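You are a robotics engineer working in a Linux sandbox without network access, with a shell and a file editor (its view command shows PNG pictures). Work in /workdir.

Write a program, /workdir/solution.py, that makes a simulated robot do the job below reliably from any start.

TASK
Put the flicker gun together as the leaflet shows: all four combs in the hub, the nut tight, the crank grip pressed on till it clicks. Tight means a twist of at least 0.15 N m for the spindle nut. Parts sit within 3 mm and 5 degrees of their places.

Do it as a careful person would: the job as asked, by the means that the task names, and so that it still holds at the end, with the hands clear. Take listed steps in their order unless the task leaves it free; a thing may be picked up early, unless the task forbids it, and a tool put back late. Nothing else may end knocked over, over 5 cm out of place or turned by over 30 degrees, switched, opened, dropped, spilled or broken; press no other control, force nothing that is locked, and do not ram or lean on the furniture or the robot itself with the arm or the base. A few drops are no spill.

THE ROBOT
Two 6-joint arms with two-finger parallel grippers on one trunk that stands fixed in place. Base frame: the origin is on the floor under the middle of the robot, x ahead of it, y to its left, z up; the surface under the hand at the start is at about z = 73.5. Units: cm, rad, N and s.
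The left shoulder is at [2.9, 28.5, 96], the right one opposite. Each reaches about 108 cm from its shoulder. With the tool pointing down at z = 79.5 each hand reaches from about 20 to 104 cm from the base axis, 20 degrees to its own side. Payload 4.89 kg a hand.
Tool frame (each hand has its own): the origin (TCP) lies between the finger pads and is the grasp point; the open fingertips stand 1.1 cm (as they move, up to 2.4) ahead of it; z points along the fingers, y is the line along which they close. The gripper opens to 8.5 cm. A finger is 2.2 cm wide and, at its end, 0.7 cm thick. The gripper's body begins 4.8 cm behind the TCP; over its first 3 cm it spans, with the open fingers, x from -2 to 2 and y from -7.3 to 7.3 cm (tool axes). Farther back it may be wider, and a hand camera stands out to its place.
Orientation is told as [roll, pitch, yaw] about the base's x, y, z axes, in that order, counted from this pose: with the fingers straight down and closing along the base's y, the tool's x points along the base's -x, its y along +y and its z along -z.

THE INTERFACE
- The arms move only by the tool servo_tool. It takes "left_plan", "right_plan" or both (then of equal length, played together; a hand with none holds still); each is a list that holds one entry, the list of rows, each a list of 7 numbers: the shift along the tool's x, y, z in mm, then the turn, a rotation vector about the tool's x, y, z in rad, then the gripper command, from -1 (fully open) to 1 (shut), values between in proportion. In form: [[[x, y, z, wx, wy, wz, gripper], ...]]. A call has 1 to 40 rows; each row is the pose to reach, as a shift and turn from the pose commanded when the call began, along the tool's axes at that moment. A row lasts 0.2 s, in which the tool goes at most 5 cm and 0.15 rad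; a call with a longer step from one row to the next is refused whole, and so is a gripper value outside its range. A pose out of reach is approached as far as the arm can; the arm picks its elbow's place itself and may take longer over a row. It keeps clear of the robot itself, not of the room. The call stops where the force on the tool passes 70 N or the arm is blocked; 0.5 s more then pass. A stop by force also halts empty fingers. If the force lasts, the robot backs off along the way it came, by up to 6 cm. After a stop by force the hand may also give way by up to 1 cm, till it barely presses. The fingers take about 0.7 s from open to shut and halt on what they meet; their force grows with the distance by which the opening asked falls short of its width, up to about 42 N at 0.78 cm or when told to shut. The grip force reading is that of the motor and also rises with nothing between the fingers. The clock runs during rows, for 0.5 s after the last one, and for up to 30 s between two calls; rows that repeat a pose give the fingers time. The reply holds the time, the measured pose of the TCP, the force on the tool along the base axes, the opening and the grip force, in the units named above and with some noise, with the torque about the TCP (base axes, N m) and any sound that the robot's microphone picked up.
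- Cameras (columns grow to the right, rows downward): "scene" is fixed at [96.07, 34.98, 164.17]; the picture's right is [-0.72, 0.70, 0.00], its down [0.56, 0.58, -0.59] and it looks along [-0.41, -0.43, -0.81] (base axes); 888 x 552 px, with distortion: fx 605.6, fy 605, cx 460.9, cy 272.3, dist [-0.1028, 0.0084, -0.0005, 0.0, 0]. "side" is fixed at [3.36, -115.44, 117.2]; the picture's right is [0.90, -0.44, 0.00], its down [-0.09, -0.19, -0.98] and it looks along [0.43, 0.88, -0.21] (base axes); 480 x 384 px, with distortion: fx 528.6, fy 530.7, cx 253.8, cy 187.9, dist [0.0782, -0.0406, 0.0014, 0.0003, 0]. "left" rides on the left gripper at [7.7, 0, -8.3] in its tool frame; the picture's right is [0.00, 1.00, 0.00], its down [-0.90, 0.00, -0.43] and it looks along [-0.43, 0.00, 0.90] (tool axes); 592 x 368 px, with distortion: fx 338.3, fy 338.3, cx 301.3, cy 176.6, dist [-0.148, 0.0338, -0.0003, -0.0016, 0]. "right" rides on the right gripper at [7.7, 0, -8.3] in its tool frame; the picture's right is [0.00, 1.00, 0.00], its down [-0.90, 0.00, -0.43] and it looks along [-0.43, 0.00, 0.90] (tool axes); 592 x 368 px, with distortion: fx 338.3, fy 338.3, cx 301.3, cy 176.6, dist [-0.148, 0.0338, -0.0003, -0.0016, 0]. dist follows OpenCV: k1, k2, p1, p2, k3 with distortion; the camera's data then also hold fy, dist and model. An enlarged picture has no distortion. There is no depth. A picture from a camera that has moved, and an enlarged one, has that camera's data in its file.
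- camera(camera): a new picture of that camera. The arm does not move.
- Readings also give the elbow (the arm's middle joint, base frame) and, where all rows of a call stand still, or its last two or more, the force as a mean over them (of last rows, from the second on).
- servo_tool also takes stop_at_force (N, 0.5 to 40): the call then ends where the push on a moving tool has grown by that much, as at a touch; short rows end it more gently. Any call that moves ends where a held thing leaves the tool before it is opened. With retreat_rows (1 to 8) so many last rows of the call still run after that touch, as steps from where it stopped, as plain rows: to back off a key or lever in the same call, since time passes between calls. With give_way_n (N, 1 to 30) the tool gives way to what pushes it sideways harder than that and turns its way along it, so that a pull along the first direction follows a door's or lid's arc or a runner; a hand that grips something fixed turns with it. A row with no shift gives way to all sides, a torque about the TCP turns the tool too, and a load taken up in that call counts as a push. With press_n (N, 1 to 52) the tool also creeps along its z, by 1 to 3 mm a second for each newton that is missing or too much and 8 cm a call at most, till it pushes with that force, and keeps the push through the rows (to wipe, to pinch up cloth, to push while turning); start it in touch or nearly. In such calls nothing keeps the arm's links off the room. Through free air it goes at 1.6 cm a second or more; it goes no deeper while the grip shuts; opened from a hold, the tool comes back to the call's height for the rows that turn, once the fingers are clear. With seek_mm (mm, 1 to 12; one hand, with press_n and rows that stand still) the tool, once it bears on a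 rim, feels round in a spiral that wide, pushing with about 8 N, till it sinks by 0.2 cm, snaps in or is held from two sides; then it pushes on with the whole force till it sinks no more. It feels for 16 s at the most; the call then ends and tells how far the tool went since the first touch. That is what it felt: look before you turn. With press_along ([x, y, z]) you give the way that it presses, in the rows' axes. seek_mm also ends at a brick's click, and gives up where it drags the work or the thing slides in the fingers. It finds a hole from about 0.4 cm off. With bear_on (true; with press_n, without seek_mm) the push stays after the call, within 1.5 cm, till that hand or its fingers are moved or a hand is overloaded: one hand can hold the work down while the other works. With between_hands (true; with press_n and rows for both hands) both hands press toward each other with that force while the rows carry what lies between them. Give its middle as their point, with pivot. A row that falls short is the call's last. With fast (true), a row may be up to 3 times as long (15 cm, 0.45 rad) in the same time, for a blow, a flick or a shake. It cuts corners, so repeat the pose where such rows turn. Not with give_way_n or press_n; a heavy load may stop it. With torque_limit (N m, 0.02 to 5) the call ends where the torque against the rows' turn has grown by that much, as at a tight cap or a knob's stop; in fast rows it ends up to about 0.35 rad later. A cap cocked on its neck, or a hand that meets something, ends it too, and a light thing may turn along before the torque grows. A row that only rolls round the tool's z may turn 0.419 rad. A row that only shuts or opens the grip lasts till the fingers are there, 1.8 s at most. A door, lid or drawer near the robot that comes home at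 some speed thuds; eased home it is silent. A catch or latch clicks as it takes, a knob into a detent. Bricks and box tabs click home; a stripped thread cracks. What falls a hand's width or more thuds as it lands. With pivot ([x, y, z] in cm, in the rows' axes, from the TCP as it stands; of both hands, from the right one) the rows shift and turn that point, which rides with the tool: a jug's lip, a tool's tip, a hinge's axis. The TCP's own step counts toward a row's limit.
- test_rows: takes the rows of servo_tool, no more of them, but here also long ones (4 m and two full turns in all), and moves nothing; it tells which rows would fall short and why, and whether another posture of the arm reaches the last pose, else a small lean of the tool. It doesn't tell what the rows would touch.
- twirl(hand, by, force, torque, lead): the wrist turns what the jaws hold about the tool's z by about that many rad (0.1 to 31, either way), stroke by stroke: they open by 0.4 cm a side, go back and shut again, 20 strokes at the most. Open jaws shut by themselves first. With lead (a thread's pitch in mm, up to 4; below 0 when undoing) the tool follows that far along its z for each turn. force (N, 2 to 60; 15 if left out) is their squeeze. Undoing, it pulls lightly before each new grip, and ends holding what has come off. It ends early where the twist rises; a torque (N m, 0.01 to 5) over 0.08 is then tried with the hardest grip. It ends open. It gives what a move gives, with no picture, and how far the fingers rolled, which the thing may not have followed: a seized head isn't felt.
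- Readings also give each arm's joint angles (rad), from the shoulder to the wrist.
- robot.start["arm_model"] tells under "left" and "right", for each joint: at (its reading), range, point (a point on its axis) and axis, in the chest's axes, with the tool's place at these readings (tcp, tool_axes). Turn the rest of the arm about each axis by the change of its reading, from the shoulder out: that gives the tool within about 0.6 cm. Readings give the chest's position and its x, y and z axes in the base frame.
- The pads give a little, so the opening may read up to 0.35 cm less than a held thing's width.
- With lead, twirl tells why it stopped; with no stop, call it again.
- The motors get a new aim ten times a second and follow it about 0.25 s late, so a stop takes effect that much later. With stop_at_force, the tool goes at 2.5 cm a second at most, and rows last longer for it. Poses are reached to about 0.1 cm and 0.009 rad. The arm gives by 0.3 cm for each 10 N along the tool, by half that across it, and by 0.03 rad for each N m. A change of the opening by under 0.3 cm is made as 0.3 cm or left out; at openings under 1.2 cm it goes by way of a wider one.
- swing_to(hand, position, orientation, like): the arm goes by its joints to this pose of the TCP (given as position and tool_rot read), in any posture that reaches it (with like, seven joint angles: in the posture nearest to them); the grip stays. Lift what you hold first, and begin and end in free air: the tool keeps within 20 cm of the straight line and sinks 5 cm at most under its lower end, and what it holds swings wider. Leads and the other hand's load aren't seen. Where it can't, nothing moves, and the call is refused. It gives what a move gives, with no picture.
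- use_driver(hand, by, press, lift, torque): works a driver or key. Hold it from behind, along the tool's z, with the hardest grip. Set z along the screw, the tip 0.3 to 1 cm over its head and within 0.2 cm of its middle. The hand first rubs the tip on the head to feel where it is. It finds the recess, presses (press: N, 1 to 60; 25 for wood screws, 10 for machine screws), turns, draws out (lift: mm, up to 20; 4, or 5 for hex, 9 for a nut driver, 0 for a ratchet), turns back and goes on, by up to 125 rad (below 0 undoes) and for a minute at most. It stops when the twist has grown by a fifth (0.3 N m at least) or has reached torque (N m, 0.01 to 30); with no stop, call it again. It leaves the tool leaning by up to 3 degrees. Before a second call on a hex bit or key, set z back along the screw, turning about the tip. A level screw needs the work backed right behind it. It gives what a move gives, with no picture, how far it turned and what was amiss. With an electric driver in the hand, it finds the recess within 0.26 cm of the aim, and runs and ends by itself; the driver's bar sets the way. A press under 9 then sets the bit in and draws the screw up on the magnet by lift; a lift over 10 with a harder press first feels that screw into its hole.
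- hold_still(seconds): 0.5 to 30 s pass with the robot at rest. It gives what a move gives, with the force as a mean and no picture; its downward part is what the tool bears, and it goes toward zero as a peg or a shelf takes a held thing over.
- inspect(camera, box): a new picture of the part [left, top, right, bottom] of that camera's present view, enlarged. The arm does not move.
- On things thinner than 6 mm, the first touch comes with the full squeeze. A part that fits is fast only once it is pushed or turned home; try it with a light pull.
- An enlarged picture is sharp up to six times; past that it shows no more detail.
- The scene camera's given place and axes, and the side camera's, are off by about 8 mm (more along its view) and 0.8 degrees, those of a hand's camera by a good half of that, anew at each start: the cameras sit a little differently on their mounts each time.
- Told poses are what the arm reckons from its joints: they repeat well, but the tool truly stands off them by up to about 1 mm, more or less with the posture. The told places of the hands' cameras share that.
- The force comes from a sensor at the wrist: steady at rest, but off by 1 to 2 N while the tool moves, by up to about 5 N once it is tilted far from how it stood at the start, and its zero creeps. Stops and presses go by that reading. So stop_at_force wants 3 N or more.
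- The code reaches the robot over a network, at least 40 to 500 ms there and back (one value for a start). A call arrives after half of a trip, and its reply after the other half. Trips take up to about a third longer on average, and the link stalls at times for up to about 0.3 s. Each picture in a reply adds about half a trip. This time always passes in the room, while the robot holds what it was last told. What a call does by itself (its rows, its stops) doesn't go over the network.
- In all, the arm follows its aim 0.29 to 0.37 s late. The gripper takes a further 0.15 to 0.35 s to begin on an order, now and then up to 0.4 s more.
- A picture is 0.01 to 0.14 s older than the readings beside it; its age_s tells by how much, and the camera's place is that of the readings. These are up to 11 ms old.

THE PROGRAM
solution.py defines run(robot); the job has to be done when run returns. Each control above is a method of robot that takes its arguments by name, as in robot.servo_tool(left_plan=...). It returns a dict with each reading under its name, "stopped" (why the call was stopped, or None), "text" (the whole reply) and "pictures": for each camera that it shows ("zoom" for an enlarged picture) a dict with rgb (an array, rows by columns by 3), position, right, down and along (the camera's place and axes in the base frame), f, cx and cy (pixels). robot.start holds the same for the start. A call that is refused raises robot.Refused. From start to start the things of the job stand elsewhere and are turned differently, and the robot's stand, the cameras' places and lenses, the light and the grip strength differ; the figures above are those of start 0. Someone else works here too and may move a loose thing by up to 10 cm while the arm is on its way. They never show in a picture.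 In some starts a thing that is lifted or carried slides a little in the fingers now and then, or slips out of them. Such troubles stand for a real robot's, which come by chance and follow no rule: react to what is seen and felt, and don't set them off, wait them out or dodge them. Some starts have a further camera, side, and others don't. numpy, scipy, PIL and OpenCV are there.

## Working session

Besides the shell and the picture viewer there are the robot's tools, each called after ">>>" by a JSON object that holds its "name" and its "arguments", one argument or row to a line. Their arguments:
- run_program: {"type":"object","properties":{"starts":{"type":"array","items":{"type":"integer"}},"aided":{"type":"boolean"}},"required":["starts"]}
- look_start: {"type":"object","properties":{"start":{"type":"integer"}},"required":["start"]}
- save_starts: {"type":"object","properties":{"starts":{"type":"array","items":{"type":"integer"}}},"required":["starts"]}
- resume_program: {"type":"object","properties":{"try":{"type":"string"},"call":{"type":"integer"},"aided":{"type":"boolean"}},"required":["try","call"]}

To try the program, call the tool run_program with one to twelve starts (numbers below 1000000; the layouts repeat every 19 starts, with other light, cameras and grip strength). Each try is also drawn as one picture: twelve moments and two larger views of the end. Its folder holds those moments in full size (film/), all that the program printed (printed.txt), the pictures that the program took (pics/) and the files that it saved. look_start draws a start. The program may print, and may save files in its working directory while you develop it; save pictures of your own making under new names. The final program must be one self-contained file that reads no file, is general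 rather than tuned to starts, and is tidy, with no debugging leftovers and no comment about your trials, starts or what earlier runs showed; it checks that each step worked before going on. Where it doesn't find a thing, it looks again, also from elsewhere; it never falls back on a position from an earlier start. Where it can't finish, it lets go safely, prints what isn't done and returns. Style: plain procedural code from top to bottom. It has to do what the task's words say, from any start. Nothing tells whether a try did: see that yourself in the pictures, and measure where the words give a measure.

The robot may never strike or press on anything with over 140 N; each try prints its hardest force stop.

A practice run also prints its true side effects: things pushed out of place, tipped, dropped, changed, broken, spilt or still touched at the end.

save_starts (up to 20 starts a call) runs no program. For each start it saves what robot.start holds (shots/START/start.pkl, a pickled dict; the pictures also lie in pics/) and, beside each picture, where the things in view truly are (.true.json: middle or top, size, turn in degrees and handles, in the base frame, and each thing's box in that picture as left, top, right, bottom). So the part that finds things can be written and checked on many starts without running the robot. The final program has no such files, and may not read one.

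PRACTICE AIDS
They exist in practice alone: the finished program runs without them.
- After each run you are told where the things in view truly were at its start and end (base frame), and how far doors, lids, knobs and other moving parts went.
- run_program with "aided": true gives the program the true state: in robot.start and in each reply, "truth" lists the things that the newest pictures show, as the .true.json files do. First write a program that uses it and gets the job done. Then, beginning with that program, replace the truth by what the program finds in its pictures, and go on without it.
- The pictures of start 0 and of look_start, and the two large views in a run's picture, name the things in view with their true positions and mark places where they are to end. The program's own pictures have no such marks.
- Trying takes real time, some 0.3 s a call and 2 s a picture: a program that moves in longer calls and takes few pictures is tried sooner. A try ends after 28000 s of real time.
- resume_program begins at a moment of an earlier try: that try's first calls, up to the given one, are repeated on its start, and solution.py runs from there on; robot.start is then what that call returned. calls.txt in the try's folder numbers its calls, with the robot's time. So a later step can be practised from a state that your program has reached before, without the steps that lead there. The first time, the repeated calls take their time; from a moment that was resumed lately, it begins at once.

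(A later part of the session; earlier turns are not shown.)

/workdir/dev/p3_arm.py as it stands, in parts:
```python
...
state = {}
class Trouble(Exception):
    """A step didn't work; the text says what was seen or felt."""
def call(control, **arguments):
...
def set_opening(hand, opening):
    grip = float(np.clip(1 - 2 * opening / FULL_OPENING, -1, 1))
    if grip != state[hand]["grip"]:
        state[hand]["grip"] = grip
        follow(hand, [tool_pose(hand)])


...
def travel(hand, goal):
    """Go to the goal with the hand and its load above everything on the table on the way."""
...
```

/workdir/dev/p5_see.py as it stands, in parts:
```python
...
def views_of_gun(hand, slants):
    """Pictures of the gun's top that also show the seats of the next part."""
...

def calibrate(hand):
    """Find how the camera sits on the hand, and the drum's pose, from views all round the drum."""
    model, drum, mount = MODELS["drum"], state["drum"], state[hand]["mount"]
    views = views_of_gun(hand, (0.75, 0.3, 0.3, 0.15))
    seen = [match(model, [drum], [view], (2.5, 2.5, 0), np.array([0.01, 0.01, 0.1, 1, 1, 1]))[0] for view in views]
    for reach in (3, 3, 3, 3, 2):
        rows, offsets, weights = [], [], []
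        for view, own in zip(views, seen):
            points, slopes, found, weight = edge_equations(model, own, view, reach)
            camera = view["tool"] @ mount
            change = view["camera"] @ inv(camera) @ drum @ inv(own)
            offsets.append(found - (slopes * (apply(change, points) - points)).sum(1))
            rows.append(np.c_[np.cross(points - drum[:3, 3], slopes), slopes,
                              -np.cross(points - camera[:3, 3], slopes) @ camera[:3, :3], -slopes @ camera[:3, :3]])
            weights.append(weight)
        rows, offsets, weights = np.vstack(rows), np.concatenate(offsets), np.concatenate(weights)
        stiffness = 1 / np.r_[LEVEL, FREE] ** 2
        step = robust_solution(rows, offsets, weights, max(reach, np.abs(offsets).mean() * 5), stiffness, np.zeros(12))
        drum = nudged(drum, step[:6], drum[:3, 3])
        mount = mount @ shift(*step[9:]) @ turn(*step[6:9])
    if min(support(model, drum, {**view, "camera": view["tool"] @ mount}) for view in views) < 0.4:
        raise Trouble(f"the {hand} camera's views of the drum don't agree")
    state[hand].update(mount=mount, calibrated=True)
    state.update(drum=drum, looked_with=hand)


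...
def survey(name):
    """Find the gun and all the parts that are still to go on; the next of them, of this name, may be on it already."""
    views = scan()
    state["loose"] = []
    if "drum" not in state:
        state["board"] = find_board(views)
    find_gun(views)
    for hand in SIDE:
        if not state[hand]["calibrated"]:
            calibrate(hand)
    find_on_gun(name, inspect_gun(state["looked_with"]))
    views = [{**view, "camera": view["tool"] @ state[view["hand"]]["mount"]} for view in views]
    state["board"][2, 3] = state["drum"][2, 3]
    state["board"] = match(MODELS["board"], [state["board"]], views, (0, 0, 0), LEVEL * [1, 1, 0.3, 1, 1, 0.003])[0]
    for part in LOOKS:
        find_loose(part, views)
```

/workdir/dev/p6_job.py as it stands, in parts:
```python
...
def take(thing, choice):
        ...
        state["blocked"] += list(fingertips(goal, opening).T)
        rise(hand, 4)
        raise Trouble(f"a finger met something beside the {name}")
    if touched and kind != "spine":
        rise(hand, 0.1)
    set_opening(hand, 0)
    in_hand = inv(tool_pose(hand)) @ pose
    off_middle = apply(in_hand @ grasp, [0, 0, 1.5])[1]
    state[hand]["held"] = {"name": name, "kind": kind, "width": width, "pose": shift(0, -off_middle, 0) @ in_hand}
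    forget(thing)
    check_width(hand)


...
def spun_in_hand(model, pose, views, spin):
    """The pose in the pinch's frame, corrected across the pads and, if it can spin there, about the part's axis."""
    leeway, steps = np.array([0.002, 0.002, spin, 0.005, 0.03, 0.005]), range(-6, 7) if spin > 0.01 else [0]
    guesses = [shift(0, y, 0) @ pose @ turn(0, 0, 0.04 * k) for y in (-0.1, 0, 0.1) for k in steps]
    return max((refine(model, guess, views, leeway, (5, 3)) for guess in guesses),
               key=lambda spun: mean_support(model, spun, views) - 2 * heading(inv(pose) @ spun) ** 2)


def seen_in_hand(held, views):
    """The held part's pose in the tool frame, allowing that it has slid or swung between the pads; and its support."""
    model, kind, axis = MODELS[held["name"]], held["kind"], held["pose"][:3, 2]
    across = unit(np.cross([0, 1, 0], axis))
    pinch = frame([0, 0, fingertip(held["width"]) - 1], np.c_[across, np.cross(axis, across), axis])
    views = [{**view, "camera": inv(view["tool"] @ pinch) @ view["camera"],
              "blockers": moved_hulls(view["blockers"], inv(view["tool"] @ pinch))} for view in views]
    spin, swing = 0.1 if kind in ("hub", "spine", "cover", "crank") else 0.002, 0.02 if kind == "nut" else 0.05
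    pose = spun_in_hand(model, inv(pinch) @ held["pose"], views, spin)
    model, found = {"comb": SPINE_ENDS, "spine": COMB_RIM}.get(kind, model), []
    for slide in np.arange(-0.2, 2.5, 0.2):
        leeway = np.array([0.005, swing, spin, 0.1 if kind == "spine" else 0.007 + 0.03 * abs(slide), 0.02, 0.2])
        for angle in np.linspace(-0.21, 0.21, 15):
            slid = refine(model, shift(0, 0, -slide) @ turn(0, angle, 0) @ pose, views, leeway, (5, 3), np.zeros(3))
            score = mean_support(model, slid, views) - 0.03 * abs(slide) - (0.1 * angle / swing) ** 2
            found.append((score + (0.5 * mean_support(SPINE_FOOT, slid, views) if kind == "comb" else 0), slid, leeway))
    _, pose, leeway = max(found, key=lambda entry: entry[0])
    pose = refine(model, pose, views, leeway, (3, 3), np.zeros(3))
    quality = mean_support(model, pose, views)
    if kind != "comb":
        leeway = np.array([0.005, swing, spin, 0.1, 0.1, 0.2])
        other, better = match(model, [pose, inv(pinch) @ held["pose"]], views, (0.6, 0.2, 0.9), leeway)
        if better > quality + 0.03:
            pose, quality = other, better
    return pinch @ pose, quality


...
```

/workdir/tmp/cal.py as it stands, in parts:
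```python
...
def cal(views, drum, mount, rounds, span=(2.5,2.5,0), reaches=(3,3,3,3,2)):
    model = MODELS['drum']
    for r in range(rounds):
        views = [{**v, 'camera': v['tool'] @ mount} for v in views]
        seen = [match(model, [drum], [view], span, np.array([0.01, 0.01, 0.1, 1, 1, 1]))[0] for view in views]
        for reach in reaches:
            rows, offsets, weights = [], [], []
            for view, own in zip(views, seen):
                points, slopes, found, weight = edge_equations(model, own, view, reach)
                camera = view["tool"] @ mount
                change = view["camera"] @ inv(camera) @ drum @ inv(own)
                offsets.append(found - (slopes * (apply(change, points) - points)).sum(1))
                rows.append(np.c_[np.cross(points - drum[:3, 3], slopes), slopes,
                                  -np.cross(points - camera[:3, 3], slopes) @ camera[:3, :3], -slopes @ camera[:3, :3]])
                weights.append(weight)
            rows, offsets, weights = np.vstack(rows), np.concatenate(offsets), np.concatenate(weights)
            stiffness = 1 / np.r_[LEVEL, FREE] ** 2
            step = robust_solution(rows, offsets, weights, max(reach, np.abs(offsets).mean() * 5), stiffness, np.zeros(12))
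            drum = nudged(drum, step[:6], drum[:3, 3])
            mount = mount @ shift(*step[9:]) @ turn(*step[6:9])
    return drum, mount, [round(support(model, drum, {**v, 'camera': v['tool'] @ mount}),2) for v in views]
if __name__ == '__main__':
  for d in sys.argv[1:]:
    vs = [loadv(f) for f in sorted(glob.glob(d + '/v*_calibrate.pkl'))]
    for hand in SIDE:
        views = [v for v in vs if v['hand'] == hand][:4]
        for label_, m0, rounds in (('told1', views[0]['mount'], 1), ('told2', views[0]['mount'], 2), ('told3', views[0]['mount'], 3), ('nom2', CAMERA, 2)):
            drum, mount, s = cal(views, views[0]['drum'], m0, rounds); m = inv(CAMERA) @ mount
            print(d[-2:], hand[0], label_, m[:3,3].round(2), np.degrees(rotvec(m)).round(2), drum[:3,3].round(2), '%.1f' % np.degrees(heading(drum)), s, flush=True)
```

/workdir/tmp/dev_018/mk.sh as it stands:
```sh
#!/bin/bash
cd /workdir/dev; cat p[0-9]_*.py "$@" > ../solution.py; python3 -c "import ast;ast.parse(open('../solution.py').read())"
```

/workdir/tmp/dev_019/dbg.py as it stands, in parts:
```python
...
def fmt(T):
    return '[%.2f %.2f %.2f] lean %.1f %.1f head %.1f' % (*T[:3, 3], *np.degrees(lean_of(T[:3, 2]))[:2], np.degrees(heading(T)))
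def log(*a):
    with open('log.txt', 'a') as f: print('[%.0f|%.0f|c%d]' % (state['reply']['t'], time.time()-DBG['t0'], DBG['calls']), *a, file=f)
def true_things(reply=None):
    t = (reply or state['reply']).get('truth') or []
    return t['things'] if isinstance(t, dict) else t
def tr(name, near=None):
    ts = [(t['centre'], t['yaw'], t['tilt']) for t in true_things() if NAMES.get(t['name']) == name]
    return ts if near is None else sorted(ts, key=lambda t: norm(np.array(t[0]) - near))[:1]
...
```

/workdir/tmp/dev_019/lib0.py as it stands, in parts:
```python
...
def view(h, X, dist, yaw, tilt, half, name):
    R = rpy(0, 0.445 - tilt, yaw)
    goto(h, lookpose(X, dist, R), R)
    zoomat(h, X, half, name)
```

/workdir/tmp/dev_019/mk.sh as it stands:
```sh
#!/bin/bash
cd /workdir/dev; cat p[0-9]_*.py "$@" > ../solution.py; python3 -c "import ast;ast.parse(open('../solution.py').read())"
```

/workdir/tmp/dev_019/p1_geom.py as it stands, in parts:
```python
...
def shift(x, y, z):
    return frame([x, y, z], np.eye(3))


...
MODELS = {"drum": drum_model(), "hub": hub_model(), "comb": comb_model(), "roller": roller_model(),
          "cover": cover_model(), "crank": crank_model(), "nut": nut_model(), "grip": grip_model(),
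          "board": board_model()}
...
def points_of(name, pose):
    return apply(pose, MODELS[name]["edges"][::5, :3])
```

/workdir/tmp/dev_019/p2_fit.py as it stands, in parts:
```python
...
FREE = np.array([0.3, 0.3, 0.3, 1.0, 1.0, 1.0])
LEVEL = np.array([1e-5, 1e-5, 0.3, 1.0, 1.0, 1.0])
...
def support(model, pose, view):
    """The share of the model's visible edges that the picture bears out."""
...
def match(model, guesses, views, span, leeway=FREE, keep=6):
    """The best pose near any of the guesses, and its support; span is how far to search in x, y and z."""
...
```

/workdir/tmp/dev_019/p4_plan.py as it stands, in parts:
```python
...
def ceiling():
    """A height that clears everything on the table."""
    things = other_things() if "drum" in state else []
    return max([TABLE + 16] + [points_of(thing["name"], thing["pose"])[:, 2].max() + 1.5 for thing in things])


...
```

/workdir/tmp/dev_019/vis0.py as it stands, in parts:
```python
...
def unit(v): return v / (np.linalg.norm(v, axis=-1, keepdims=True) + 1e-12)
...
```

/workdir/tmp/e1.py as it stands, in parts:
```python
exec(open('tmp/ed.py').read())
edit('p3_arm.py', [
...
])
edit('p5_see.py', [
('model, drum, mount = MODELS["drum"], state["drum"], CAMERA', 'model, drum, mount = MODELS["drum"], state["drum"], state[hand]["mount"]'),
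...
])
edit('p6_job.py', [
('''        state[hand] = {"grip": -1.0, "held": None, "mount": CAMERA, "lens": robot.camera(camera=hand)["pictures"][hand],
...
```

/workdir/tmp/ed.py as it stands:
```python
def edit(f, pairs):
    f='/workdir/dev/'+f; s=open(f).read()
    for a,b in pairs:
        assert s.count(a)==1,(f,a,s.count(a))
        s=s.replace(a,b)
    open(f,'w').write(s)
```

```bash
cd /workdir; cat > tmp/e2.py <<'EOF'
exec(open('tmp/ed.py').read())
edit('p5_see.py', [
('''def calibrate(hand):
    """Find how the camera sits on the hand, and the drum's pose, from views all round the drum."""
    model, drum, mount = MODELS["drum"], state["drum"], state[hand]["mount"]
    views = views_of_gun(hand, (0.75, 0.3, 0.3, 0.15))
    seen =''', '''def remounted(view, mount):
    return {**view, "camera": view["tool"] @ mount}


def fit_mount(views, drum, mount):
    """The drum's pose and the camera's mount that explain all the views; a roll of the camera doesn't show in them."""
    model, views = MODELS["drum"], [remounted(view, mount) for view in views]
    stiffness = 1 / np.r_[LEVEL, FREE * [1, 1, 1e-5, 1, 1, 1]] ** 2
    seen ='''),
('''        stiffness = 1 / np.r_[LEVEL, FREE] ** 2
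''', ''),
('''    if min(support(model, drum, {**view, "camera": view["tool"] @ mount}) for view in views) < 0.4:
''', '''    return drum, mount


def calibrate(hand):
    """Find how the camera sits on the hand, and the drum's pose, from views all round the drum."""
    views = views_of_gun(hand, (0.75, 0.3, 0.3, 0.15))
    drum, mount = fit_mount(views, *fit_mount(views, state["drum"], state[hand]["mount"]))
    if min(support(MODELS["drum"], drum, remounted(view, mount)) for view in views) < 0.4:
'''),
('''    views = [{**view, "camera": view["tool"] @ state[view["hand"]]["mount"]} for view in views]
''', '''    views = [remounted(view, state[view["hand"]]["mount"]) for view in views]
'''),
])
edit('p6_job.py', [
('''    state[hand]["held"] = {"name": name, "kind": kind, "width": width, "pose": shift(0, -off_middle, 0) @ in_hand}
''', '''    in_hand = shift(0, -off_middle, 0) @ in_hand
    state[hand]["held"] = {"name": name, "kind": kind, "width": width, "as taken": in_hand, "pose": in_hand}
'''),
('''    model, kind, axis = MODELS[held["name"]], held["kind"], held["pose"][:3, 2]
''', '''    model, kind, axis = MODELS[held["name"]], held["kind"], held["as taken"][:3, 2]
'''),
('''    pose = spun_in_hand(model, inv(pinch) @ held["pose"], views, spin)
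''', '''    taken = inv(pinch) @ held["as taken"]
    pose = spun_in_hand(model, taken, views, spin)
'''),
('match(model, [pose, inv(pinch) @ held["pose"]], views', 'match(model, [pose, taken], views'),
])
EOF
python3 tmp/e2.py; grep -h -B1 "TROUBLE the held part slipped" runs/0{1[2-9],23}_*/log.txt | grep -v "^--" | cut -c1-200 | paste - - | sed 's/the held thing left the tool; the commanded pose is now the measured one//; s/TROUBLE the held part slipped from the fingers//' | cut -c1-220
```

```text
[329|303|c144]    > servo_tool ['stopped in row 3 (right hand): '] 	[330|303|c144]  < call<follow<travel<carry<put_on<place_part<install<assemble
[2400|2595|c1074]    > servo_tool ['heard: thud', 'stopped in row 14 (right hand): '] 	[2404|2595|c1074]  < call<follow<travel<carry<put_on<place_part<install<assemble
[777|810|c330]    > servo_tool ['heard: thud', 'stopped in row 8 (left hand): '] 	[779|810|c330]  < call<follow<travel<carry<put_on<place_part<install<assemble
[329|312|c146]    > servo_tool ['heard: thud', 'stopped in row 11 (right hand): '] 	[332|312|c146]  < call<follow<travel<carry<put_on<place_part<install<assemble
[718|661|c303]    > servo_tool ['heard: thud', 'stopped in row 7 (left hand): '] 	[720|661|c303]  < call<follow<travel<carry<put_on<place_part<install<assemble
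[1255|1147|c513]    > servo_tool ['heard: thud, thud', 'stopped in row 7 (right hand): '] 	[1258|1147|c513]  < call<follow<travel<carry<put_on<place_part<install<assemble
[2622|2128|c1074]    > servo_tool ['heard: thud', 'stopped in row 7 (left hand): '] 	[2625|2128|c1074]  < call<follow<travel<carry<put_on<place_part<install<assemble
[2773|2247|c1141]    > servo_tool ['stopped in row 6 (left hand): '] 	[2775|2247|c1141]  < call<follow<travel<carry<put_on<place_part<install<assemble
[818|912|c378]    > servo_tool ['heard: thud', 'stopped in row 8 (right hand): '] 	[821|912|c378]  < call<follow<travel<carry<put_on<place_part<install<assemble
[520|367|c213]    > servo_tool ['heard: thud', 'stopped in row 6 (right hand): '] 	[522|367|c213]  < call<follow<travel<carry<put_on<place_part<install<assemble
[434|408|c204]    > servo_tool ['stopped in row 7 (right hand): '] 	[436|408|c204]  < call<follow<move<rise<lift<place_part<install<assemble
[940|838|c436]    > servo_tool ['heard: thud', 'stopped in row 12 (left hand): '] 	[943|838|c436]  < call<follow<travel<carry<put_on<place_part<install<assemble
[767|703|c355]    > servo_tool ['stopped in row 4 (right hand): '] 	[769|703|c355]  < call<follow<travel<carry<put_on<place_part<install<assemble
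[2594|2070|c1091]    > servo_tool ['stopped in row 7 (left hand): '] 	[2595|2070|c1091]  < call<follow<move<rise<lift<place_part<install<assemble
[2799|2201|c1177]    > servo_tool ['heard: thud', 'stopped in row 12 (left hand): '] 	[2802|2201|c1177]  < call<follow<travel<carry<put_on<place_part<install<assemble
[3205|2667|c1402]    > servo_tool ['stopped in row 4 (left hand): '] 	[3206|2667|c1402]  < call<follow<travel<carry<put_on<place_part<install<assemble
[3327|2754|c1458]    > servo_tool ['stopped in row 7 (left hand): '] 	[3329|2754|c1458]  < call<follow<move<rise<lift<place_part<install<assemble
[242|191|c113]    > servo_tool ['heard: thud', 'stopped in row 10 (right hand): '] 	[245|191|c113]  < call<follow<travel<carry<put_on<place_part<install<assemble
[1077|914|c494]    > servo_tool ['heard: thud', 'stopped in row 15 (right hand): '] 	[1081|914|c494]  < call<follow<travel<carry<put_on<place_part<install<assemble
[1965|1851|c818]    > servo_tool ['stopped in row 5 (right hand): '] 	[1967|1851|c818]  < call<follow<travel<carry<put_on<place_part<install<assemble
[961|809|c394]    > servo_tool ['stopped in row 4 (left hand): '] 	[963|809|c394]  < call<follow<travel<carry<put_on<place_part<install<assemble
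[312|244|c136]    > servo_tool ['heard: thud', 'stopped in row 7 (right hand): '] 	[315|244|c136]  < call<follow<travel<carry<put_on<place_part<install<assemble
[716|617|c334]    > servo_tool ['heard: thud', 'stopped in row 15 (right hand): '] 	[719|617|c334]  < call<follow<travel<carry<put_on<place_part<install<assemble
[938|866|c374]    > servo_tool ['stopped in row 6 (left hand): '] 	[940|866|c374]  < call<follow<move<rise<lift<place_part<install<assemble
[866|780|c373]    > servo_tool ['stopped in row 7 (left hand): '] 	[868|780|c373]  < call<follow<move<rise<lift<place_part<install<assemble
[996|874|c428]    > servo_tool ['stopped in row 4 (left hand): '] 	[998|874|c428]  < call<follow<travel<carry<put_on<place_part<install<assemble
[1222|1035|c517]    > servo_tool ['stopped in row 7 (left hand): '] 	[1224|1035|c517]  < call<follow<move<rise<lift<place_part<install<assemble
[270|169|c118]    > servo_tool ['heard: thud', 'stopped in row 8 (right hand): '] 	[272|169|c118]  < call<follow<travel<carry<put_on<place_part<install<assemble
[1003|816|c401]    > servo_tool ['stopped in row 4 (left hand): '] 	[1005|816|c401]  < call<follow<travel<carry<put_on<place_part<install<assemble
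```

```bash
cd /workdir; ls dev; cat dev/t5.py dev/t6.py | head -80; for s in 76 77; do grep "==" runs/023_start$s/log.txt | tr '\n' ' '; echo; done
```

```text
dbg.py
lib0.py
mk.sh
mos.py
off.py
old
p1_geom.py
p2_fit.py
p3_arm.py
p4_plan.py
p5_see.py
p6_job.py
t4.py
t5.py
t6.py
t7.py
t8.py
vis0.py

def run(robot):
    begin(robot); hand='right'; state[hand]['grip']=1-2*4.7/FULL_OPENING
    def show(): print(reading(hand,'position'),reading(hand,'tool_rot'),reading(hand,'ft_force'),reading(hand,'joint angles'),state['reply']['stopped'])
    show()
    for k in range(5):
        rise(hand,-0.9,stop_at_force=5); show()

@wrapped
def w_put_on(inner, hand, seat):
    name = state[hand]['held']['name']
    return inner(hand, seat @ turn(0, 0, 0.115 * (1 if state['drum'][1, 3] > 10 else -1)) if name == 'hub' else seat)
@wrapped
def w_assemble(inner, name):
    return len(state['fitted']) < 3 and inner(name)
[0|1|c2] == hub [336|226|c137] == comb [418|295|c166] == comb [501|369|c199] == comb [574|426|c226] == comb [657|498|c259] == roller [739|565|c291] == cover [847|655|c331] == crank [936|755|c368] == nut [1184|1099|c402] == grip 
[0|1|c2] == hub [280|191|c133] == comb [354|255|c166] == comb [422|319|c194] == comb [491|387|c227] == comb [559|443|c256] == roller [632|508|c290] == cover [720|590|c328] == crank [784|658|c355] == nut [1026|969|c390] == grip 
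```

```bash
cd /workdir; cat > dev/t9.py <<'EOF'

ATTEMPTS = 4
DROP = {}
PLAN = [(0, 5), (1, 4), (2, 1), (3, 6), (4, 3), (5, 4), (6, 6), (7, 3), (7, 7), (8, 4), (9, 3), (9, 8)]
@wrapped
def w_begin(inner, robot):
    inner(robot)
    import os, re
    p = robot.start['left_position']; DROP['seed'] = int(abs(p[0]) * 100 + abs(p[1]) * 1000)
    hub = [t for t in true_things() if t['name'] == 'side cover'][0]['centre']
    DROP['step'], DROP['d'] = TABLE_OF[min(TABLE_OF, key=lambda k: norm(np.array(k) - hub[:2]))]
    log('DROP PLAN', DROP)
COVERS = [(66, 26), (70, 22), (71, 45), (68, 28), (86, 36), (82, 32), (76, 38), (84, 26), (79, 47), (76, 29), (69, 30), (78, 33)]
TABLE_OF = dict(zip(COVERS, PLAN))
@wrapped
def w_carry(inner, hand, goal):
    held = state[hand]['held']
    if len(state['fitted']) == DROP['step'] and not DROP.get('done') and norm((goal - state['drum'])[:2, 3]) < 8:
        DROP['done'] = True
        height = ceiling() - points_of(held["name"], goal)[:, 2].min()
        way = unit((held['from'] - goal)[:3, 3] * [1, 1, 0]) * DROP['d']
        travel(hand, shift(way[0], way[1], height) @ goal @ inv(held["pose"]))
        set_opening(hand, 8.5); call('hold_still', seconds=2.0)
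        log('DROPPED', held['name'], 'drum', fmt(state['drum']), tr(held['name'], state['drum'][:3, 3] + [0, 0, 6]))
        raise Trouble('test drop')
    return inner(hand, goal)
@wrapped
def w_assemble(inner, name):
    return len(state['fitted']) <= DROP['step'] and inner(name)
EOF
dev/mk.sh dbg.py t9.py
```

```text
(no output)
```

>>> {"name": "run_program", "arguments": {
  "starts": [95,96,97,98,99,100,102,103,104,105,106,108],
  "aided": true
}}

```text
start 95: the program ran to its end; ended at 904 s after 417 calls; force stops 0; side effects: none; picture: runs/024_start95/film.png
truly, at the start (base frame, cm): slotted hub middle [44.0, -16.5, 77.7], turned 80.0 degrees; spring comb middle [67.0, -26.8, 78.5], turned -90.0 degrees; spring comb middle [67.0, -38.8, 78.5], turned -90.0 degrees; spring comb middle [74.5, -26.8, 78.5], turned -90.0 degrees; spring comb middle [74.5, -38.8, 78.5], turned -90.0 degrees; flick roller middle [56.0, -36.0, 78.6], turned -90.0 degrees; side cover middle [65.5, 26.2, 76.0], turned -113.0 degrees; crank middle [45.8, 12.3, 75.2], turned -78.0 degrees; spindle nut middle [48.6, 22.2, 75.2], turned 175.0 degrees; crank grip middle [56.8, -22.2, 75.8], turned -120.0 degrees; gun drum middle [63.9, -6.6, 81.1], turned -90.0 degrees; flicker gun work board middle [65.0, -4.0, 74.9], turned -90.0 degrees
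truly, at the end (base frame, cm): slotted hub middle [61.4, -7.0, 78.9], turned 92.0 degrees; spring comb middle [67.0, -26.8, 78.5], turned -90.0 degrees; spring comb middle [67.0, -38.8, 78.5], turned -90.0 degrees; spring comb middle [74.5, -26.8, 78.5], turned -90.0 degrees; spring comb middle [74.5, -38.8, 78.5], turned -90.0 degrees; flick roller middle [56.0, -36.0, 78.6], turned -90.0 degrees; side cover middle [65.5, 26.2, 76.0], turned -113.0 degrees; crank middle [45.8, 12.3, 75.2], turned -78.0 degrees; spindle nut middle [48.6, 22.2, 75.2], turned 175.0 degrees; crank grip middle [56.8, -22.2, 75.8], turned -120.0 degrees
While fitting the hub: test drop.
While fitting the hub: the hub isn't seen.
While fitting the hub: the hub isn't seen.
While fitting the hub: the hub isn't seen.
Not fitted: hub, comb, comb, comb, comb, roller, cover, crank, nut, grip.

start 96: the program ran to its end; ended at 653 s after 288 calls; force stops 0; side effects: none; picture: runs/024_start96/film.png
truly, at the start (base frame, cm): slotted hub middle [48.6, -16.6, 78.6], turned 53.0 degrees; spring comb middle [67.0, -26.8, 78.5], turned -90.0 degrees; spring comb middle [67.0, -38.8, 78.5], turned -90.0 degrees; spring comb middle [74.5, -26.8, 78.5], turned -90.0 degrees; spring comb middle [74.5, -38.8, 78.5], turned -90.0 degrees; flick roller middle [56.0, -36.0, 78.6], turned -90.0 degrees; side cover middle [70.4, 22.1, 76.0], turned -78.0 degrees; crank middle [50.0, 22.1, 76.3], turned 111.0 degrees; spindle nut middle [48.4, 33.0, 75.2], turned 57.0 degrees; crank grip middle [51.5, -42.3, 75.8], turned 45.0 degrees; gun drum middle [63.9, -6.6, 81.1], turned -90.0 degrees; flicker gun work board middle [65.0, -4.0, 74.9], turned -90.0 degrees
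truly, at the end (base frame, cm): slotted hub middle [65.5, -4.1, 78.9], turned 90.0 degrees; spring comb middle [67.0, -26.9, 78.5], turned -90.0 degrees; spring comb middle [67.0, -38.9, 78.5], turned -90.0 degrees; spring comb middle [70.2, -3.7, 79.2], turned 101.0 degrees; spring comb middle [65.6, -0.3, 78.9], turned 90.0 degrees; flick roller middle [56.0, -36.0, 78.6], turned -90.0 degrees; side cover middle [70.4, 22.1, 76.0], turned -78.0 degrees; crank middle [50.0, 22.1, 76.3], turned 111.0 degrees; spindle nut middle [48.4, 33.0, 75.2], turned 57.0 degrees; crank grip middle [51.5, -42.3, 75.8], turned 45.0 degrees
While fitting the comb: test drop.
Not fitted: comb, comb, comb, roller, cover, crank, nut, grip.

start 97: the program ran to its end; ended at 1890 s after 1036 calls; force stops 0; side effects: none; picture: runs/024_start97/film.png
truly, at the start (base frame, cm): slotted hub middle [58.7, -11.5, 78.6], turned -48.0 degrees; spring comb middle [67.0, -11.8, 78.5], turned -90.0 degrees; spring comb middle [67.0, -23.8, 78.5], turned -90.0 degrees; spring comb middle [74.5, -11.8, 78.5], turned -90.0 degrees; spring comb middle [74.5, -23.8, 78.5], turned -90.0 degrees; flick roller middle [56.0, -21.0, 78.6], turned -90.0 degrees; side cover middle [70.8, 45.0, 76.0], turned 15.0 degrees; crank middle [49.3, 49.1, 75.5], turned -139.0 degrees; spindle nut middle [54.5, 24.7, 75.2], turned -144.0 degrees; crank grip middle [45.4, -27.9, 75.2], turned -124.0 degrees; gun drum middle [63.9, 8.4, 81.1], turned -90.0 degrees; flicker gun work board middle [65.0, 11.0, 74.9], turned -90.0 degrees
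truly, at the end (base frame, cm): slotted hub middle [65.4, 11.1, 78.9], turned 0.0 degrees; spring comb middle [67.0, -11.9, 78.5], turned -90.0 degrees; spring comb middle [67.0, -23.7, 78.5], turned -91.0 degrees; spring comb middle [64.1, 17.6, 83.5], turned 33.0 degrees; spring comb middle [69.2, 11.1, 78.9], turned 0.0 degrees; flick roller middle [56.0, -21.0, 78.6], turned -90.0 degrees; side cover middle [70.8, 45.1, 76.0], turned 15.0 degrees; crank middle [49.3, 49.1, 75.5], turned -139.0 degrees; spindle nut middle [54.5, 24.7, 75.2], turned -144.0 degrees; crank grip middle [45.4, -27.9, 75.2], turned -125.0 degrees
While fitting the comb: test drop.
While fitting the comb: the comb catches on its way to its seat.
While fitting the comb: the comb catches on its way to its seat.
While fitting the comb: no grasp on the comb is within reach.
Not fitted: comb, comb, comb, roller, cover, crank, nut, grip.

start 98: the program ran to its end; ended at 932 s after 393 calls; force stops 0; side effects: none; picture: runs/024_start98/film.png
truly, at the start (base frame, cm): slotted hub middle [40.7, -9.2, 77.7], turned -50.0 degrees; spring comb middle [67.0, -21.8, 78.5], turned -90.0 degrees; spring comb middle [67.0, -33.8, 78.5], turned -90.0 degrees; spring comb middle [74.5, -21.8, 78.5], turned -90.0 degrees; spring comb middle [74.5, -33.8, 78.5], turned -90.0 degrees; flick roller middle [56.0, -31.0, 78.6], turned -90.0 degrees; side cover middle [68.4, 28.4, 76.0], turned -87.0 degrees; crank middle [55.2, 38.2, 75.5], turned -85.0 degrees; spindle nut middle [33.2, 14.9, 74.3], turned -22.0 degrees; crank grip middle [55.0, -45.8, 75.4], turned -169.0 degrees; gun drum middle [63.9, -1.6, 81.1], turned -90.0 degrees; flicker gun work board middle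 [65.0, 1.0, 74.9], turned -90.0 degrees
truly, at the end (base frame, cm): slotted hub middle [65.5, 1.0, 78.9], turned -90.0 degrees; spring comb middle [65.4, -2.8, 78.9], turned -90.0 degrees; spring comb middle [59.9, -8.6, 74.7], turned 77.0 degrees; spring comb middle [69.3, 1.0, 78.9], turned 1.0 degrees; spring comb middle [65.6, 4.8, 78.9], turned 90.0 degrees; flick roller middle [56.0, -31.0, 78.6], turned -90.0 degrees; side cover middle [68.4, 28.4, 76.0], turned -87.0 degrees; crank middle [55.2, 38.2, 75.5], turned -85.0 degrees; spindle nut middle [33.2, 14.9, 74.3], turned -22.0 degrees; crank grip middle [55.0, -45.8, 75.3], turned -169.0 degrees
While fitting the comb: test drop.
Not fitted: comb, roller, cover, crank, nut, grip.

start 99: the program ran to its end; ended at 1413 s after 599 calls; force stops 0; side effects: none; picture: runs/024_start99/film.png
truly, at the start (base frame, cm): slotted hub middle [70.4, -7.6, 78.6], turned 173.0 degrees; spring comb middle [82.0, -11.9, 78.5], turned -90.0 degrees; spring comb middle [82.0, -23.9, 78.5], turned -90.0 degrees; spring comb middle [89.5, -11.9, 78.5], turned -90.0 degrees; spring comb middle [89.5, -23.9, 78.5], turned -90.0 degrees; flick roller middle [71.0, -21.0, 78.6], turned -90.0 degrees; side cover middle [85.6, 36.2, 76.0], turned -76.0 degrees; crank middle [66.5, 35.5, 76.2], turned 31.0 degrees; spindle nut middle [72.2, 23.8, 75.2], turned -91.0 degrees; crank grip middle [67.6, -26.6, 75.8], turned -43.0 degrees; gun drum middle [78.9, 8.4, 81.1], turned -90.0 degrees; flicker gun work board middle [80.0, 11.0, 74.9], turned -90.0 degrees
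truly, at the end (base frame, cm): slotted hub middle [80.5, 11.0, 78.9], turned 180.0 degrees; spring comb middle [86.0, 14.1, 83.5], turned 114.0 degrees; spring comb middle [84.2, 10.9, 78.9], turned -2.0 degrees; spring comb middle [80.5, 7.2, 78.9], turned -90.0 degrees; spring comb middle [76.7, 11.0, 78.9], turned 179.0 degrees; flick roller middle [71.0, -21.0, 78.6], turned -90.0 degrees; side cover middle [85.6, 36.2, 76.0], turned -76.0 degrees; crank middle [66.5, 35.4, 76.2], turned 31.0 degrees; spindle nut middle [72.2, 23.8, 75.2], turned -91.0 degrees; crank grip middle [67.7, -26.6, 75.9], turned -43.0 degrees
While fitting the comb: test drop.
While fitting the comb: the comb isn't seen.
While fitting the comb: the comb is no longer where it was seen.
While fitting the comb: no grasp on the comb is within reach.
Not fitted: comb, roller, cover, crank, nut, grip.

start 100: the program ran to its end; ended at 1311 s after 563 calls; force stops 0; side effects: none; picture: runs/024_start100/film.png
truly, at the start (base frame, cm): slotted hub middle [63.5, -25.7, 78.6], turned 149.0 degrees; spring comb middle [77.0, -26.8, 78.5], turned -90.0 degrees; spring comb middle [77.0, -38.8, 78.5], turned -90.0 degrees; spring comb middle [84.5, -26.9, 78.5], turned -90.0 degrees; spring comb middle [84.5, -38.9, 78.5], turned -90.0 degrees; flick roller middle [66.0, -36.0, 78.6], turned -90.0 degrees; side cover middle [82.2, 32.3, 75.9], turned 151.0 degrees; crank middle [65.7, 16.6, 75.5], turned 72.0 degrees; spindle nut middle [41.8, 5.9, 74.3], turned -129.0 degrees; crank grip middle [57.2, -42.6, 75.7], turned 124.0 degrees; gun drum middle [73.9, -6.6, 81.1], turned -90.0 degrees; flicker gun work board middle [75.0, -4.0, 74.9], turned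 -90.0 degrees
truly, at the end (base frame, cm): slotted hub middle [75.5, -4.0, 78.9], turned 179.0 degrees; spring comb middle [71.8, -3.8, 78.9], turned 177.0 degrees; spring comb middle [75.5, -7.8, 78.9], turned -91.0 degrees; spring comb middle [79.3, -4.0, 78.9], turned -1.0 degrees; spring comb middle [75.6, -0.3, 78.9], turned 89.0 degrees; flick roller middle [50.4, -3.9, 74.3], turned 116.0 degrees; side cover middle [82.2, 32.3, 75.9], turned 151.0 degrees; crank middle [65.7, 16.6, 75.5], turned 72.0 degrees; spindle nut middle [41.8, 5.9, 74.3], turned -129.0 degrees; crank grip middle [57.2, -42.6, 75.7], turned 124.0 degrees
While fitting the roller: test drop.
While fitting the roller: the held part slipped from the fingers.
While fitting the roller: no grasp on the roller is within reach.
While fitting the roller: no grasp on the roller is within reach.
Not fitted: roller, cover, crank, nut, grip.

start 102: the program ran to its end; ended at 888 s after 408 calls; force stops 0; side effects: none; picture: runs/024_start102/film.png
truly, at the start (base frame, cm): slotted hub middle [54.0, -33.3, 78.6], turned -62.0 degrees; spring comb middle [72.0, -16.8, 78.5], turned -90.0 degrees; spring comb middle [72.0, -28.8, 78.5], turned -90.0 degrees; spring comb middle [79.5, -16.8, 78.5], turned -90.0 degrees; spring comb middle [79.5, -28.8, 78.5], turned -90.0 degrees; flick roller middle [61.0, -26.0, 78.6], turned -90.0 degrees; side cover middle [75.9, 37.9, 76.0], turned 63.0 degrees; crank middle [56.4, 32.3, 76.3], turned -105.0 degrees; spindle nut middle [38.9, 26.3, 74.3], turned 16.0 degrees; crank grip middle [54.7, -5.7, 75.8], turned -7.0 degrees; gun drum middle [68.9, 3.4, 81.1], turned -90.0 degrees; flicker gun work board middle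 [70.0, 6.0, 74.9], turned -90.0 degrees
truly, at the end (base frame, cm): slotted hub middle [70.6, 6.0, 78.9], turned 0.0 degrees; spring comb middle [66.8, 6.0, 78.9], turned 180.0 degrees; spring comb middle [70.6, 2.2, 78.9], turned -90.0 degrees; spring comb middle [70.6, 9.8, 78.9], turned 90.0 degrees; spring comb middle [74.4, 5.9, 78.9], turned 0.0 degrees; flick roller middle [64.4, 9.5, 78.9], turned 0.0 degrees; side cover middle [69.0, 6.0, 84.1], turned -90.0 degrees; crank middle [56.4, 32.3, 76.3], turned -105.0 degrees; spindle nut middle [38.9, 26.3, 74.3], turned 16.0 degrees; crank grip middle [54.7, -5.7, 75.9], turned -7.0 degrees
While fitting the cover: test drop.
Not fitted: crank, nut, grip.

start 103: the program ran to its end; ended at 1246 s after 563 calls; force stops 0; side effects: none; picture: runs/024_start103/film.png
truly, at the start (base frame, cm): slotted hub middle [60.3, -47.9, 78.6], turned -85.0 degrees; spring comb middle [77.0, -26.8, 78.5], turned -90.0 degrees; spring comb middle [77.0, -38.8, 78.5], turned -90.0 degrees; spring comb middle [84.5, -26.9, 78.5], turned -90.0 degrees; spring comb middle [84.5, -38.9, 78.5], turned -90.0 degrees; flick roller middle [66.0, -36.0, 78.6], turned -90.0 degrees; side cover middle [84.5, 26.3, 76.0], turned -171.0 degrees; crank middle [54.6, 22.8, 74.6], turned 85.0 degrees; spindle nut middle [65.7, 11.1, 75.2], turned 71.0 degrees; crank grip middle [59.7, -14.8, 75.8], turned -95.0 degrees; gun drum middle [73.9, -6.6, 81.1], turned -90.0 degrees; flicker gun work board middle [75.0, -4.0, 74.9], turned -90.0 degrees
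truly, at the end (base frame, cm): slotted hub middle [75.5, -4.0, 78.9], turned -90.0 degrees; spring comb middle [75.4, -7.8, 78.9], turned -90.0 degrees; spring comb middle [71.7, -4.0, 78.9], turned -180.0 degrees; spring comb middle [75.5, -0.2, 78.9], turned 90.0 degrees; spring comb middle [79.3, -4.1, 78.9], turned 0.0 degrees; flick roller middle [69.3, -0.6, 78.9], turned 15.0 degrees; side cover middle [73.9, -4.0, 84.1], turned -90.0 degrees; crank middle [75.7, 0.3, 84.7], turned 18.0 degrees; spindle nut middle [65.7, 11.1, 75.2], turned 71.0 degrees; crank grip middle [59.7, -14.8, 75.8], turned -95.0 degrees
While fitting the crank: test drop.
While fitting the crank: the crank isn't seen.
While fitting the crank: the crank isn't seen.
While fitting the crank: the crank isn't seen.
Not fitted: crank, nut, grip.

start 104: the program ran to its end; ended at 1370 s after 590 calls; force stops 0; side effects: none; picture: runs/024_start104/film.png
truly, at the start (base frame, cm): slotted hub middle [45.6, -30.7, 76.0], turned 92.0 degrees; spring comb middle [72.0, -11.8, 78.5], turned -90.0 degrees; spring comb middle [72.0, -23.8, 78.5], turned -90.0 degrees; spring comb middle [79.5, -11.8, 78.5], turned -90.0 degrees; spring comb middle [79.5, -23.8, 78.5], turned -90.0 degrees; flick roller middle [61.0, -21.0, 78.6], turned -90.0 degrees; side cover middle [78.9, 46.8, 75.9], turned -55.0 degrees; crank middle [51.9, 39.3, 75.5], turned -11.0 degrees; spindle nut middle [61.2, 27.0, 75.2], turned 103.0 degrees; crank grip middle [59.1, -6.9, 75.8], turned 34.0 degrees; gun drum middle [68.9, 8.4, 81.1], turned -90.0 degrees; flicker gun work board middle [70.0, 11.0, 74.9], turned -90.0 degrees
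truly, at the end (base frame, cm): slotted hub middle [70.4, 10.9, 78.9], turned -180.0 degrees; spring comb middle [66.6, 10.9, 78.9], turned -180.0 degrees; spring comb middle [70.5, 7.1, 78.9], turned -90.0 degrees; spring comb middle [70.4, 14.7, 78.9], turned 90.0 degrees; spring comb middle [74.2, 10.9, 78.9], turned 0.0 degrees; flick roller middle [64.3, 14.4, 78.9], turned -16.0 degrees; side cover middle [68.8, 10.9, 84.1], turned -90.0 degrees; crank middle [68.9, 16.6, 84.7], turned 0.0 degrees; spindle nut middle [61.2, 27.0, 75.2], turned 103.0 degrees; crank grip middle [59.1, -6.9, 75.8], turned 34.0 degrees
While fitting the crank: test drop.
While fitting the crank: the crank isn't seen.
While fitting the crank: the crank isn't seen.
While fitting the crank: the crank isn't seen.
Not fitted: crank, nut, grip.

start 105: the program ran to its end; ended at 1454 s after 665 calls; force stops 0; side effects: none; picture: runs/024_start105/film.png
truly, at the start (base frame, cm): slotted hub middle [46.6, -6.8, 77.7], turned -68.0 degrees; spring comb middle [72.0, -21.8, 78.5], turned -90.0 degrees; spring comb middle [72.0, -33.8, 78.5], turned -90.0 degrees; spring comb middle [79.5, -21.8, 78.5], turned -90.0 degrees; spring comb middle [79.5, -33.8, 78.5], turned -90.0 degrees; flick roller middle [61.0, -31.0, 78.6], turned -90.0 degrees; side cover middle [76.5, 29.2, 76.0], turned -1.0 degrees; crank middle [57.6, 24.7, 75.9], turned -3.0 degrees; spindle nut middle [47.6, 19.2, 74.3], turned 32.0 degrees; crank grip middle [59.1, -24.7, 75.8], turned 18.0 degrees; gun drum middle [68.9, -1.6, 81.1], turned -90.0 degrees; flicker gun work board middle [70.0, 1.0, 74.9], turned -90.0 degrees; leaflet middle [99.7, 8.0, 86.8], turned -91.0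 degrees
truly, at the end (base frame, cm): slotted hub middle [70.5, 0.9, 78.9], turned -91.0 degrees; spring comb middle [66.7, 1.0, 78.9], turned 179.0 degrees; spring comb middle [70.4, -2.9, 78.9], turned -91.0 degrees; spring comb middle [70.6, 4.7, 78.9], turned 89.0 degrees; spring comb middle [74.2, 0.8, 78.9], turned -1.0 degrees; flick roller middle [64.3, 4.3, 78.9], turned 0.0 degrees; side cover middle [68.9, 0.9, 84.1], turned -90.0 degrees; crank middle [73.5, 0.9, 86.0], turned 0.0 degrees; spindle nut middle [67.4, 3.5, 84.4], turned 7.0 degrees; crank grip middle [59.1, -24.7, 75.8], turned 18.0 degrees
While fitting the crank: the crank isn't seen.
While fitting the nut: test drop.
While fitting the nut: the nut isn't seen.
While fitting the nut: the nut isn't seen.
While fitting the nut: the nut isn't seen.
Not fitted: nut, grip.

start 106: the program ran to its end; ended at 1388 s after 579 calls; force stops 0; side effects: none; picture: runs/024_start106/film.png
truly, at the start (base frame, cm): slotted hub middle [40.0, -10.2, 77.7], turned -24.0 degrees; spring comb middle [67.0, -21.8, 78.5], turned -90.0 degrees; spring comb middle [67.0, -33.8, 78.5], turned -90.0 degrees; spring comb middle [74.5, -21.8, 78.5], turned -90.0 degrees; spring comb middle [74.5, -33.8, 78.5], turned -90.0 degrees; flick roller middle [56.0, -31.0, 78.6], turned -90.0 degrees; side cover middle [69.1, 30.3, 76.0], turned 135.0 degrees; crank middle [50.3, 36.5, 75.5], turned 6.0 degrees; spindle nut middle [50.7, 6.5, 75.2], turned -165.0 degrees; crank grip middle [62.1, -56.1, 75.0], turned -112.0 degrees; gun drum middle [63.9, -1.6, 81.1], turned -90.0 degrees; flicker gun work board middle [65.0, 1.0, 74.9], turned -90.0 degrees
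truly, at the end (base frame, cm): slotted hub middle [65.4, 1.0, 78.9], turned 2.0 degrees; spring comb middle [61.6, 0.9, 78.9], turned -178.0 degrees; spring comb middle [65.5, -2.8, 78.9], turned -88.0 degrees; spring comb middle [65.3, 4.8, 78.9], turned 92.0 degrees; spring comb middle [69.1, 1.1, 78.9], turned 2.0 degrees; flick roller middle [59.2, 4.4, 78.9], turned 0.0 degrees; side cover middle [63.9, 1.0, 84.1], turned -90.0 degrees; crank middle [68.3, 1.0, 86.1], turned 0.0 degrees; spindle nut middle [65.4, 1.0, 87.6], turned 51.0 degrees; crank grip middle [70.7, -2.0, 86.0], turned -78.0 degrees
While fitting the grip: test drop.
While fitting the grip: the grip isn't seen.
While fitting the grip: the grip isn't seen.
While fitting the grip: the grip isn't seen.
Not fitted: grip.

start 108: the program ran to its end; ended at 1434 s after 537 calls; force stops 0; side effects: none; picture: runs/024_start108/film.png
truly, at the start (base frame, cm): slotted hub middle [66.2, -46.1, 76.0], turned 167.0 degrees; spring comb middle [77.0, -16.8, 78.5], turned -90.0 degrees; spring comb middle [77.0, -28.8, 78.5], turned -90.0 degrees; spring comb middle [84.5, -16.8, 78.5], turned -90.0 degrees; spring comb middle [84.5, -28.8, 78.5], turned -90.0 degrees; flick roller middle [66.0, -26.0, 78.6], turned -90.0 degrees; side cover middle [77.8, 32.9, 76.0], turned 20.0 degrees; crank middle [55.6, 31.7, 75.3], turned -18.0 degrees; spindle nut middle [63.4, 29.7, 75.2], turned -168.0 degrees; crank grip middle [62.9, -33.2, 75.8], turned -105.0 degrees; gun drum middle [73.9, 3.4, 81.1], turned -90.0 degrees; flicker gun work board middle [75.0, 6.0, 74.9], turned -90.0 degrees
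truly, at the end (base frame, cm): slotted hub middle [75.5, 6.1, 78.9], turned -89.0 degrees; spring comb middle [71.7, 6.0, 78.9], turned -179.0 degrees; spring comb middle [79.2, 6.1, 78.9], turned 1.0 degrees; spring comb middle [75.5, 2.3, 78.9], turned -89.0 degrees; spring comb middle [75.4, 9.8, 78.9], turned 91.0 degrees; flick roller middle [69.4, 9.4, 78.9], turned -15.0 degrees; side cover middle [73.9, 6.0, 84.1], turned -90.0 degrees; crank middle [78.4, 6.1, 86.1], turned 0.0 degrees; spindle nut middle [75.5, 6.0, 87.6], turned 113.0 degrees; crank grip middle [79.2, -3.6, 75.8], turned -163.0 degrees
While fitting the grip: test drop.
While fitting the grip: no grasp on the grip is within reach.
While fitting the grip: the grip isn't seen.
While fitting the grip: no grasp on the grip is within reach.
Not fitted: grip.
```

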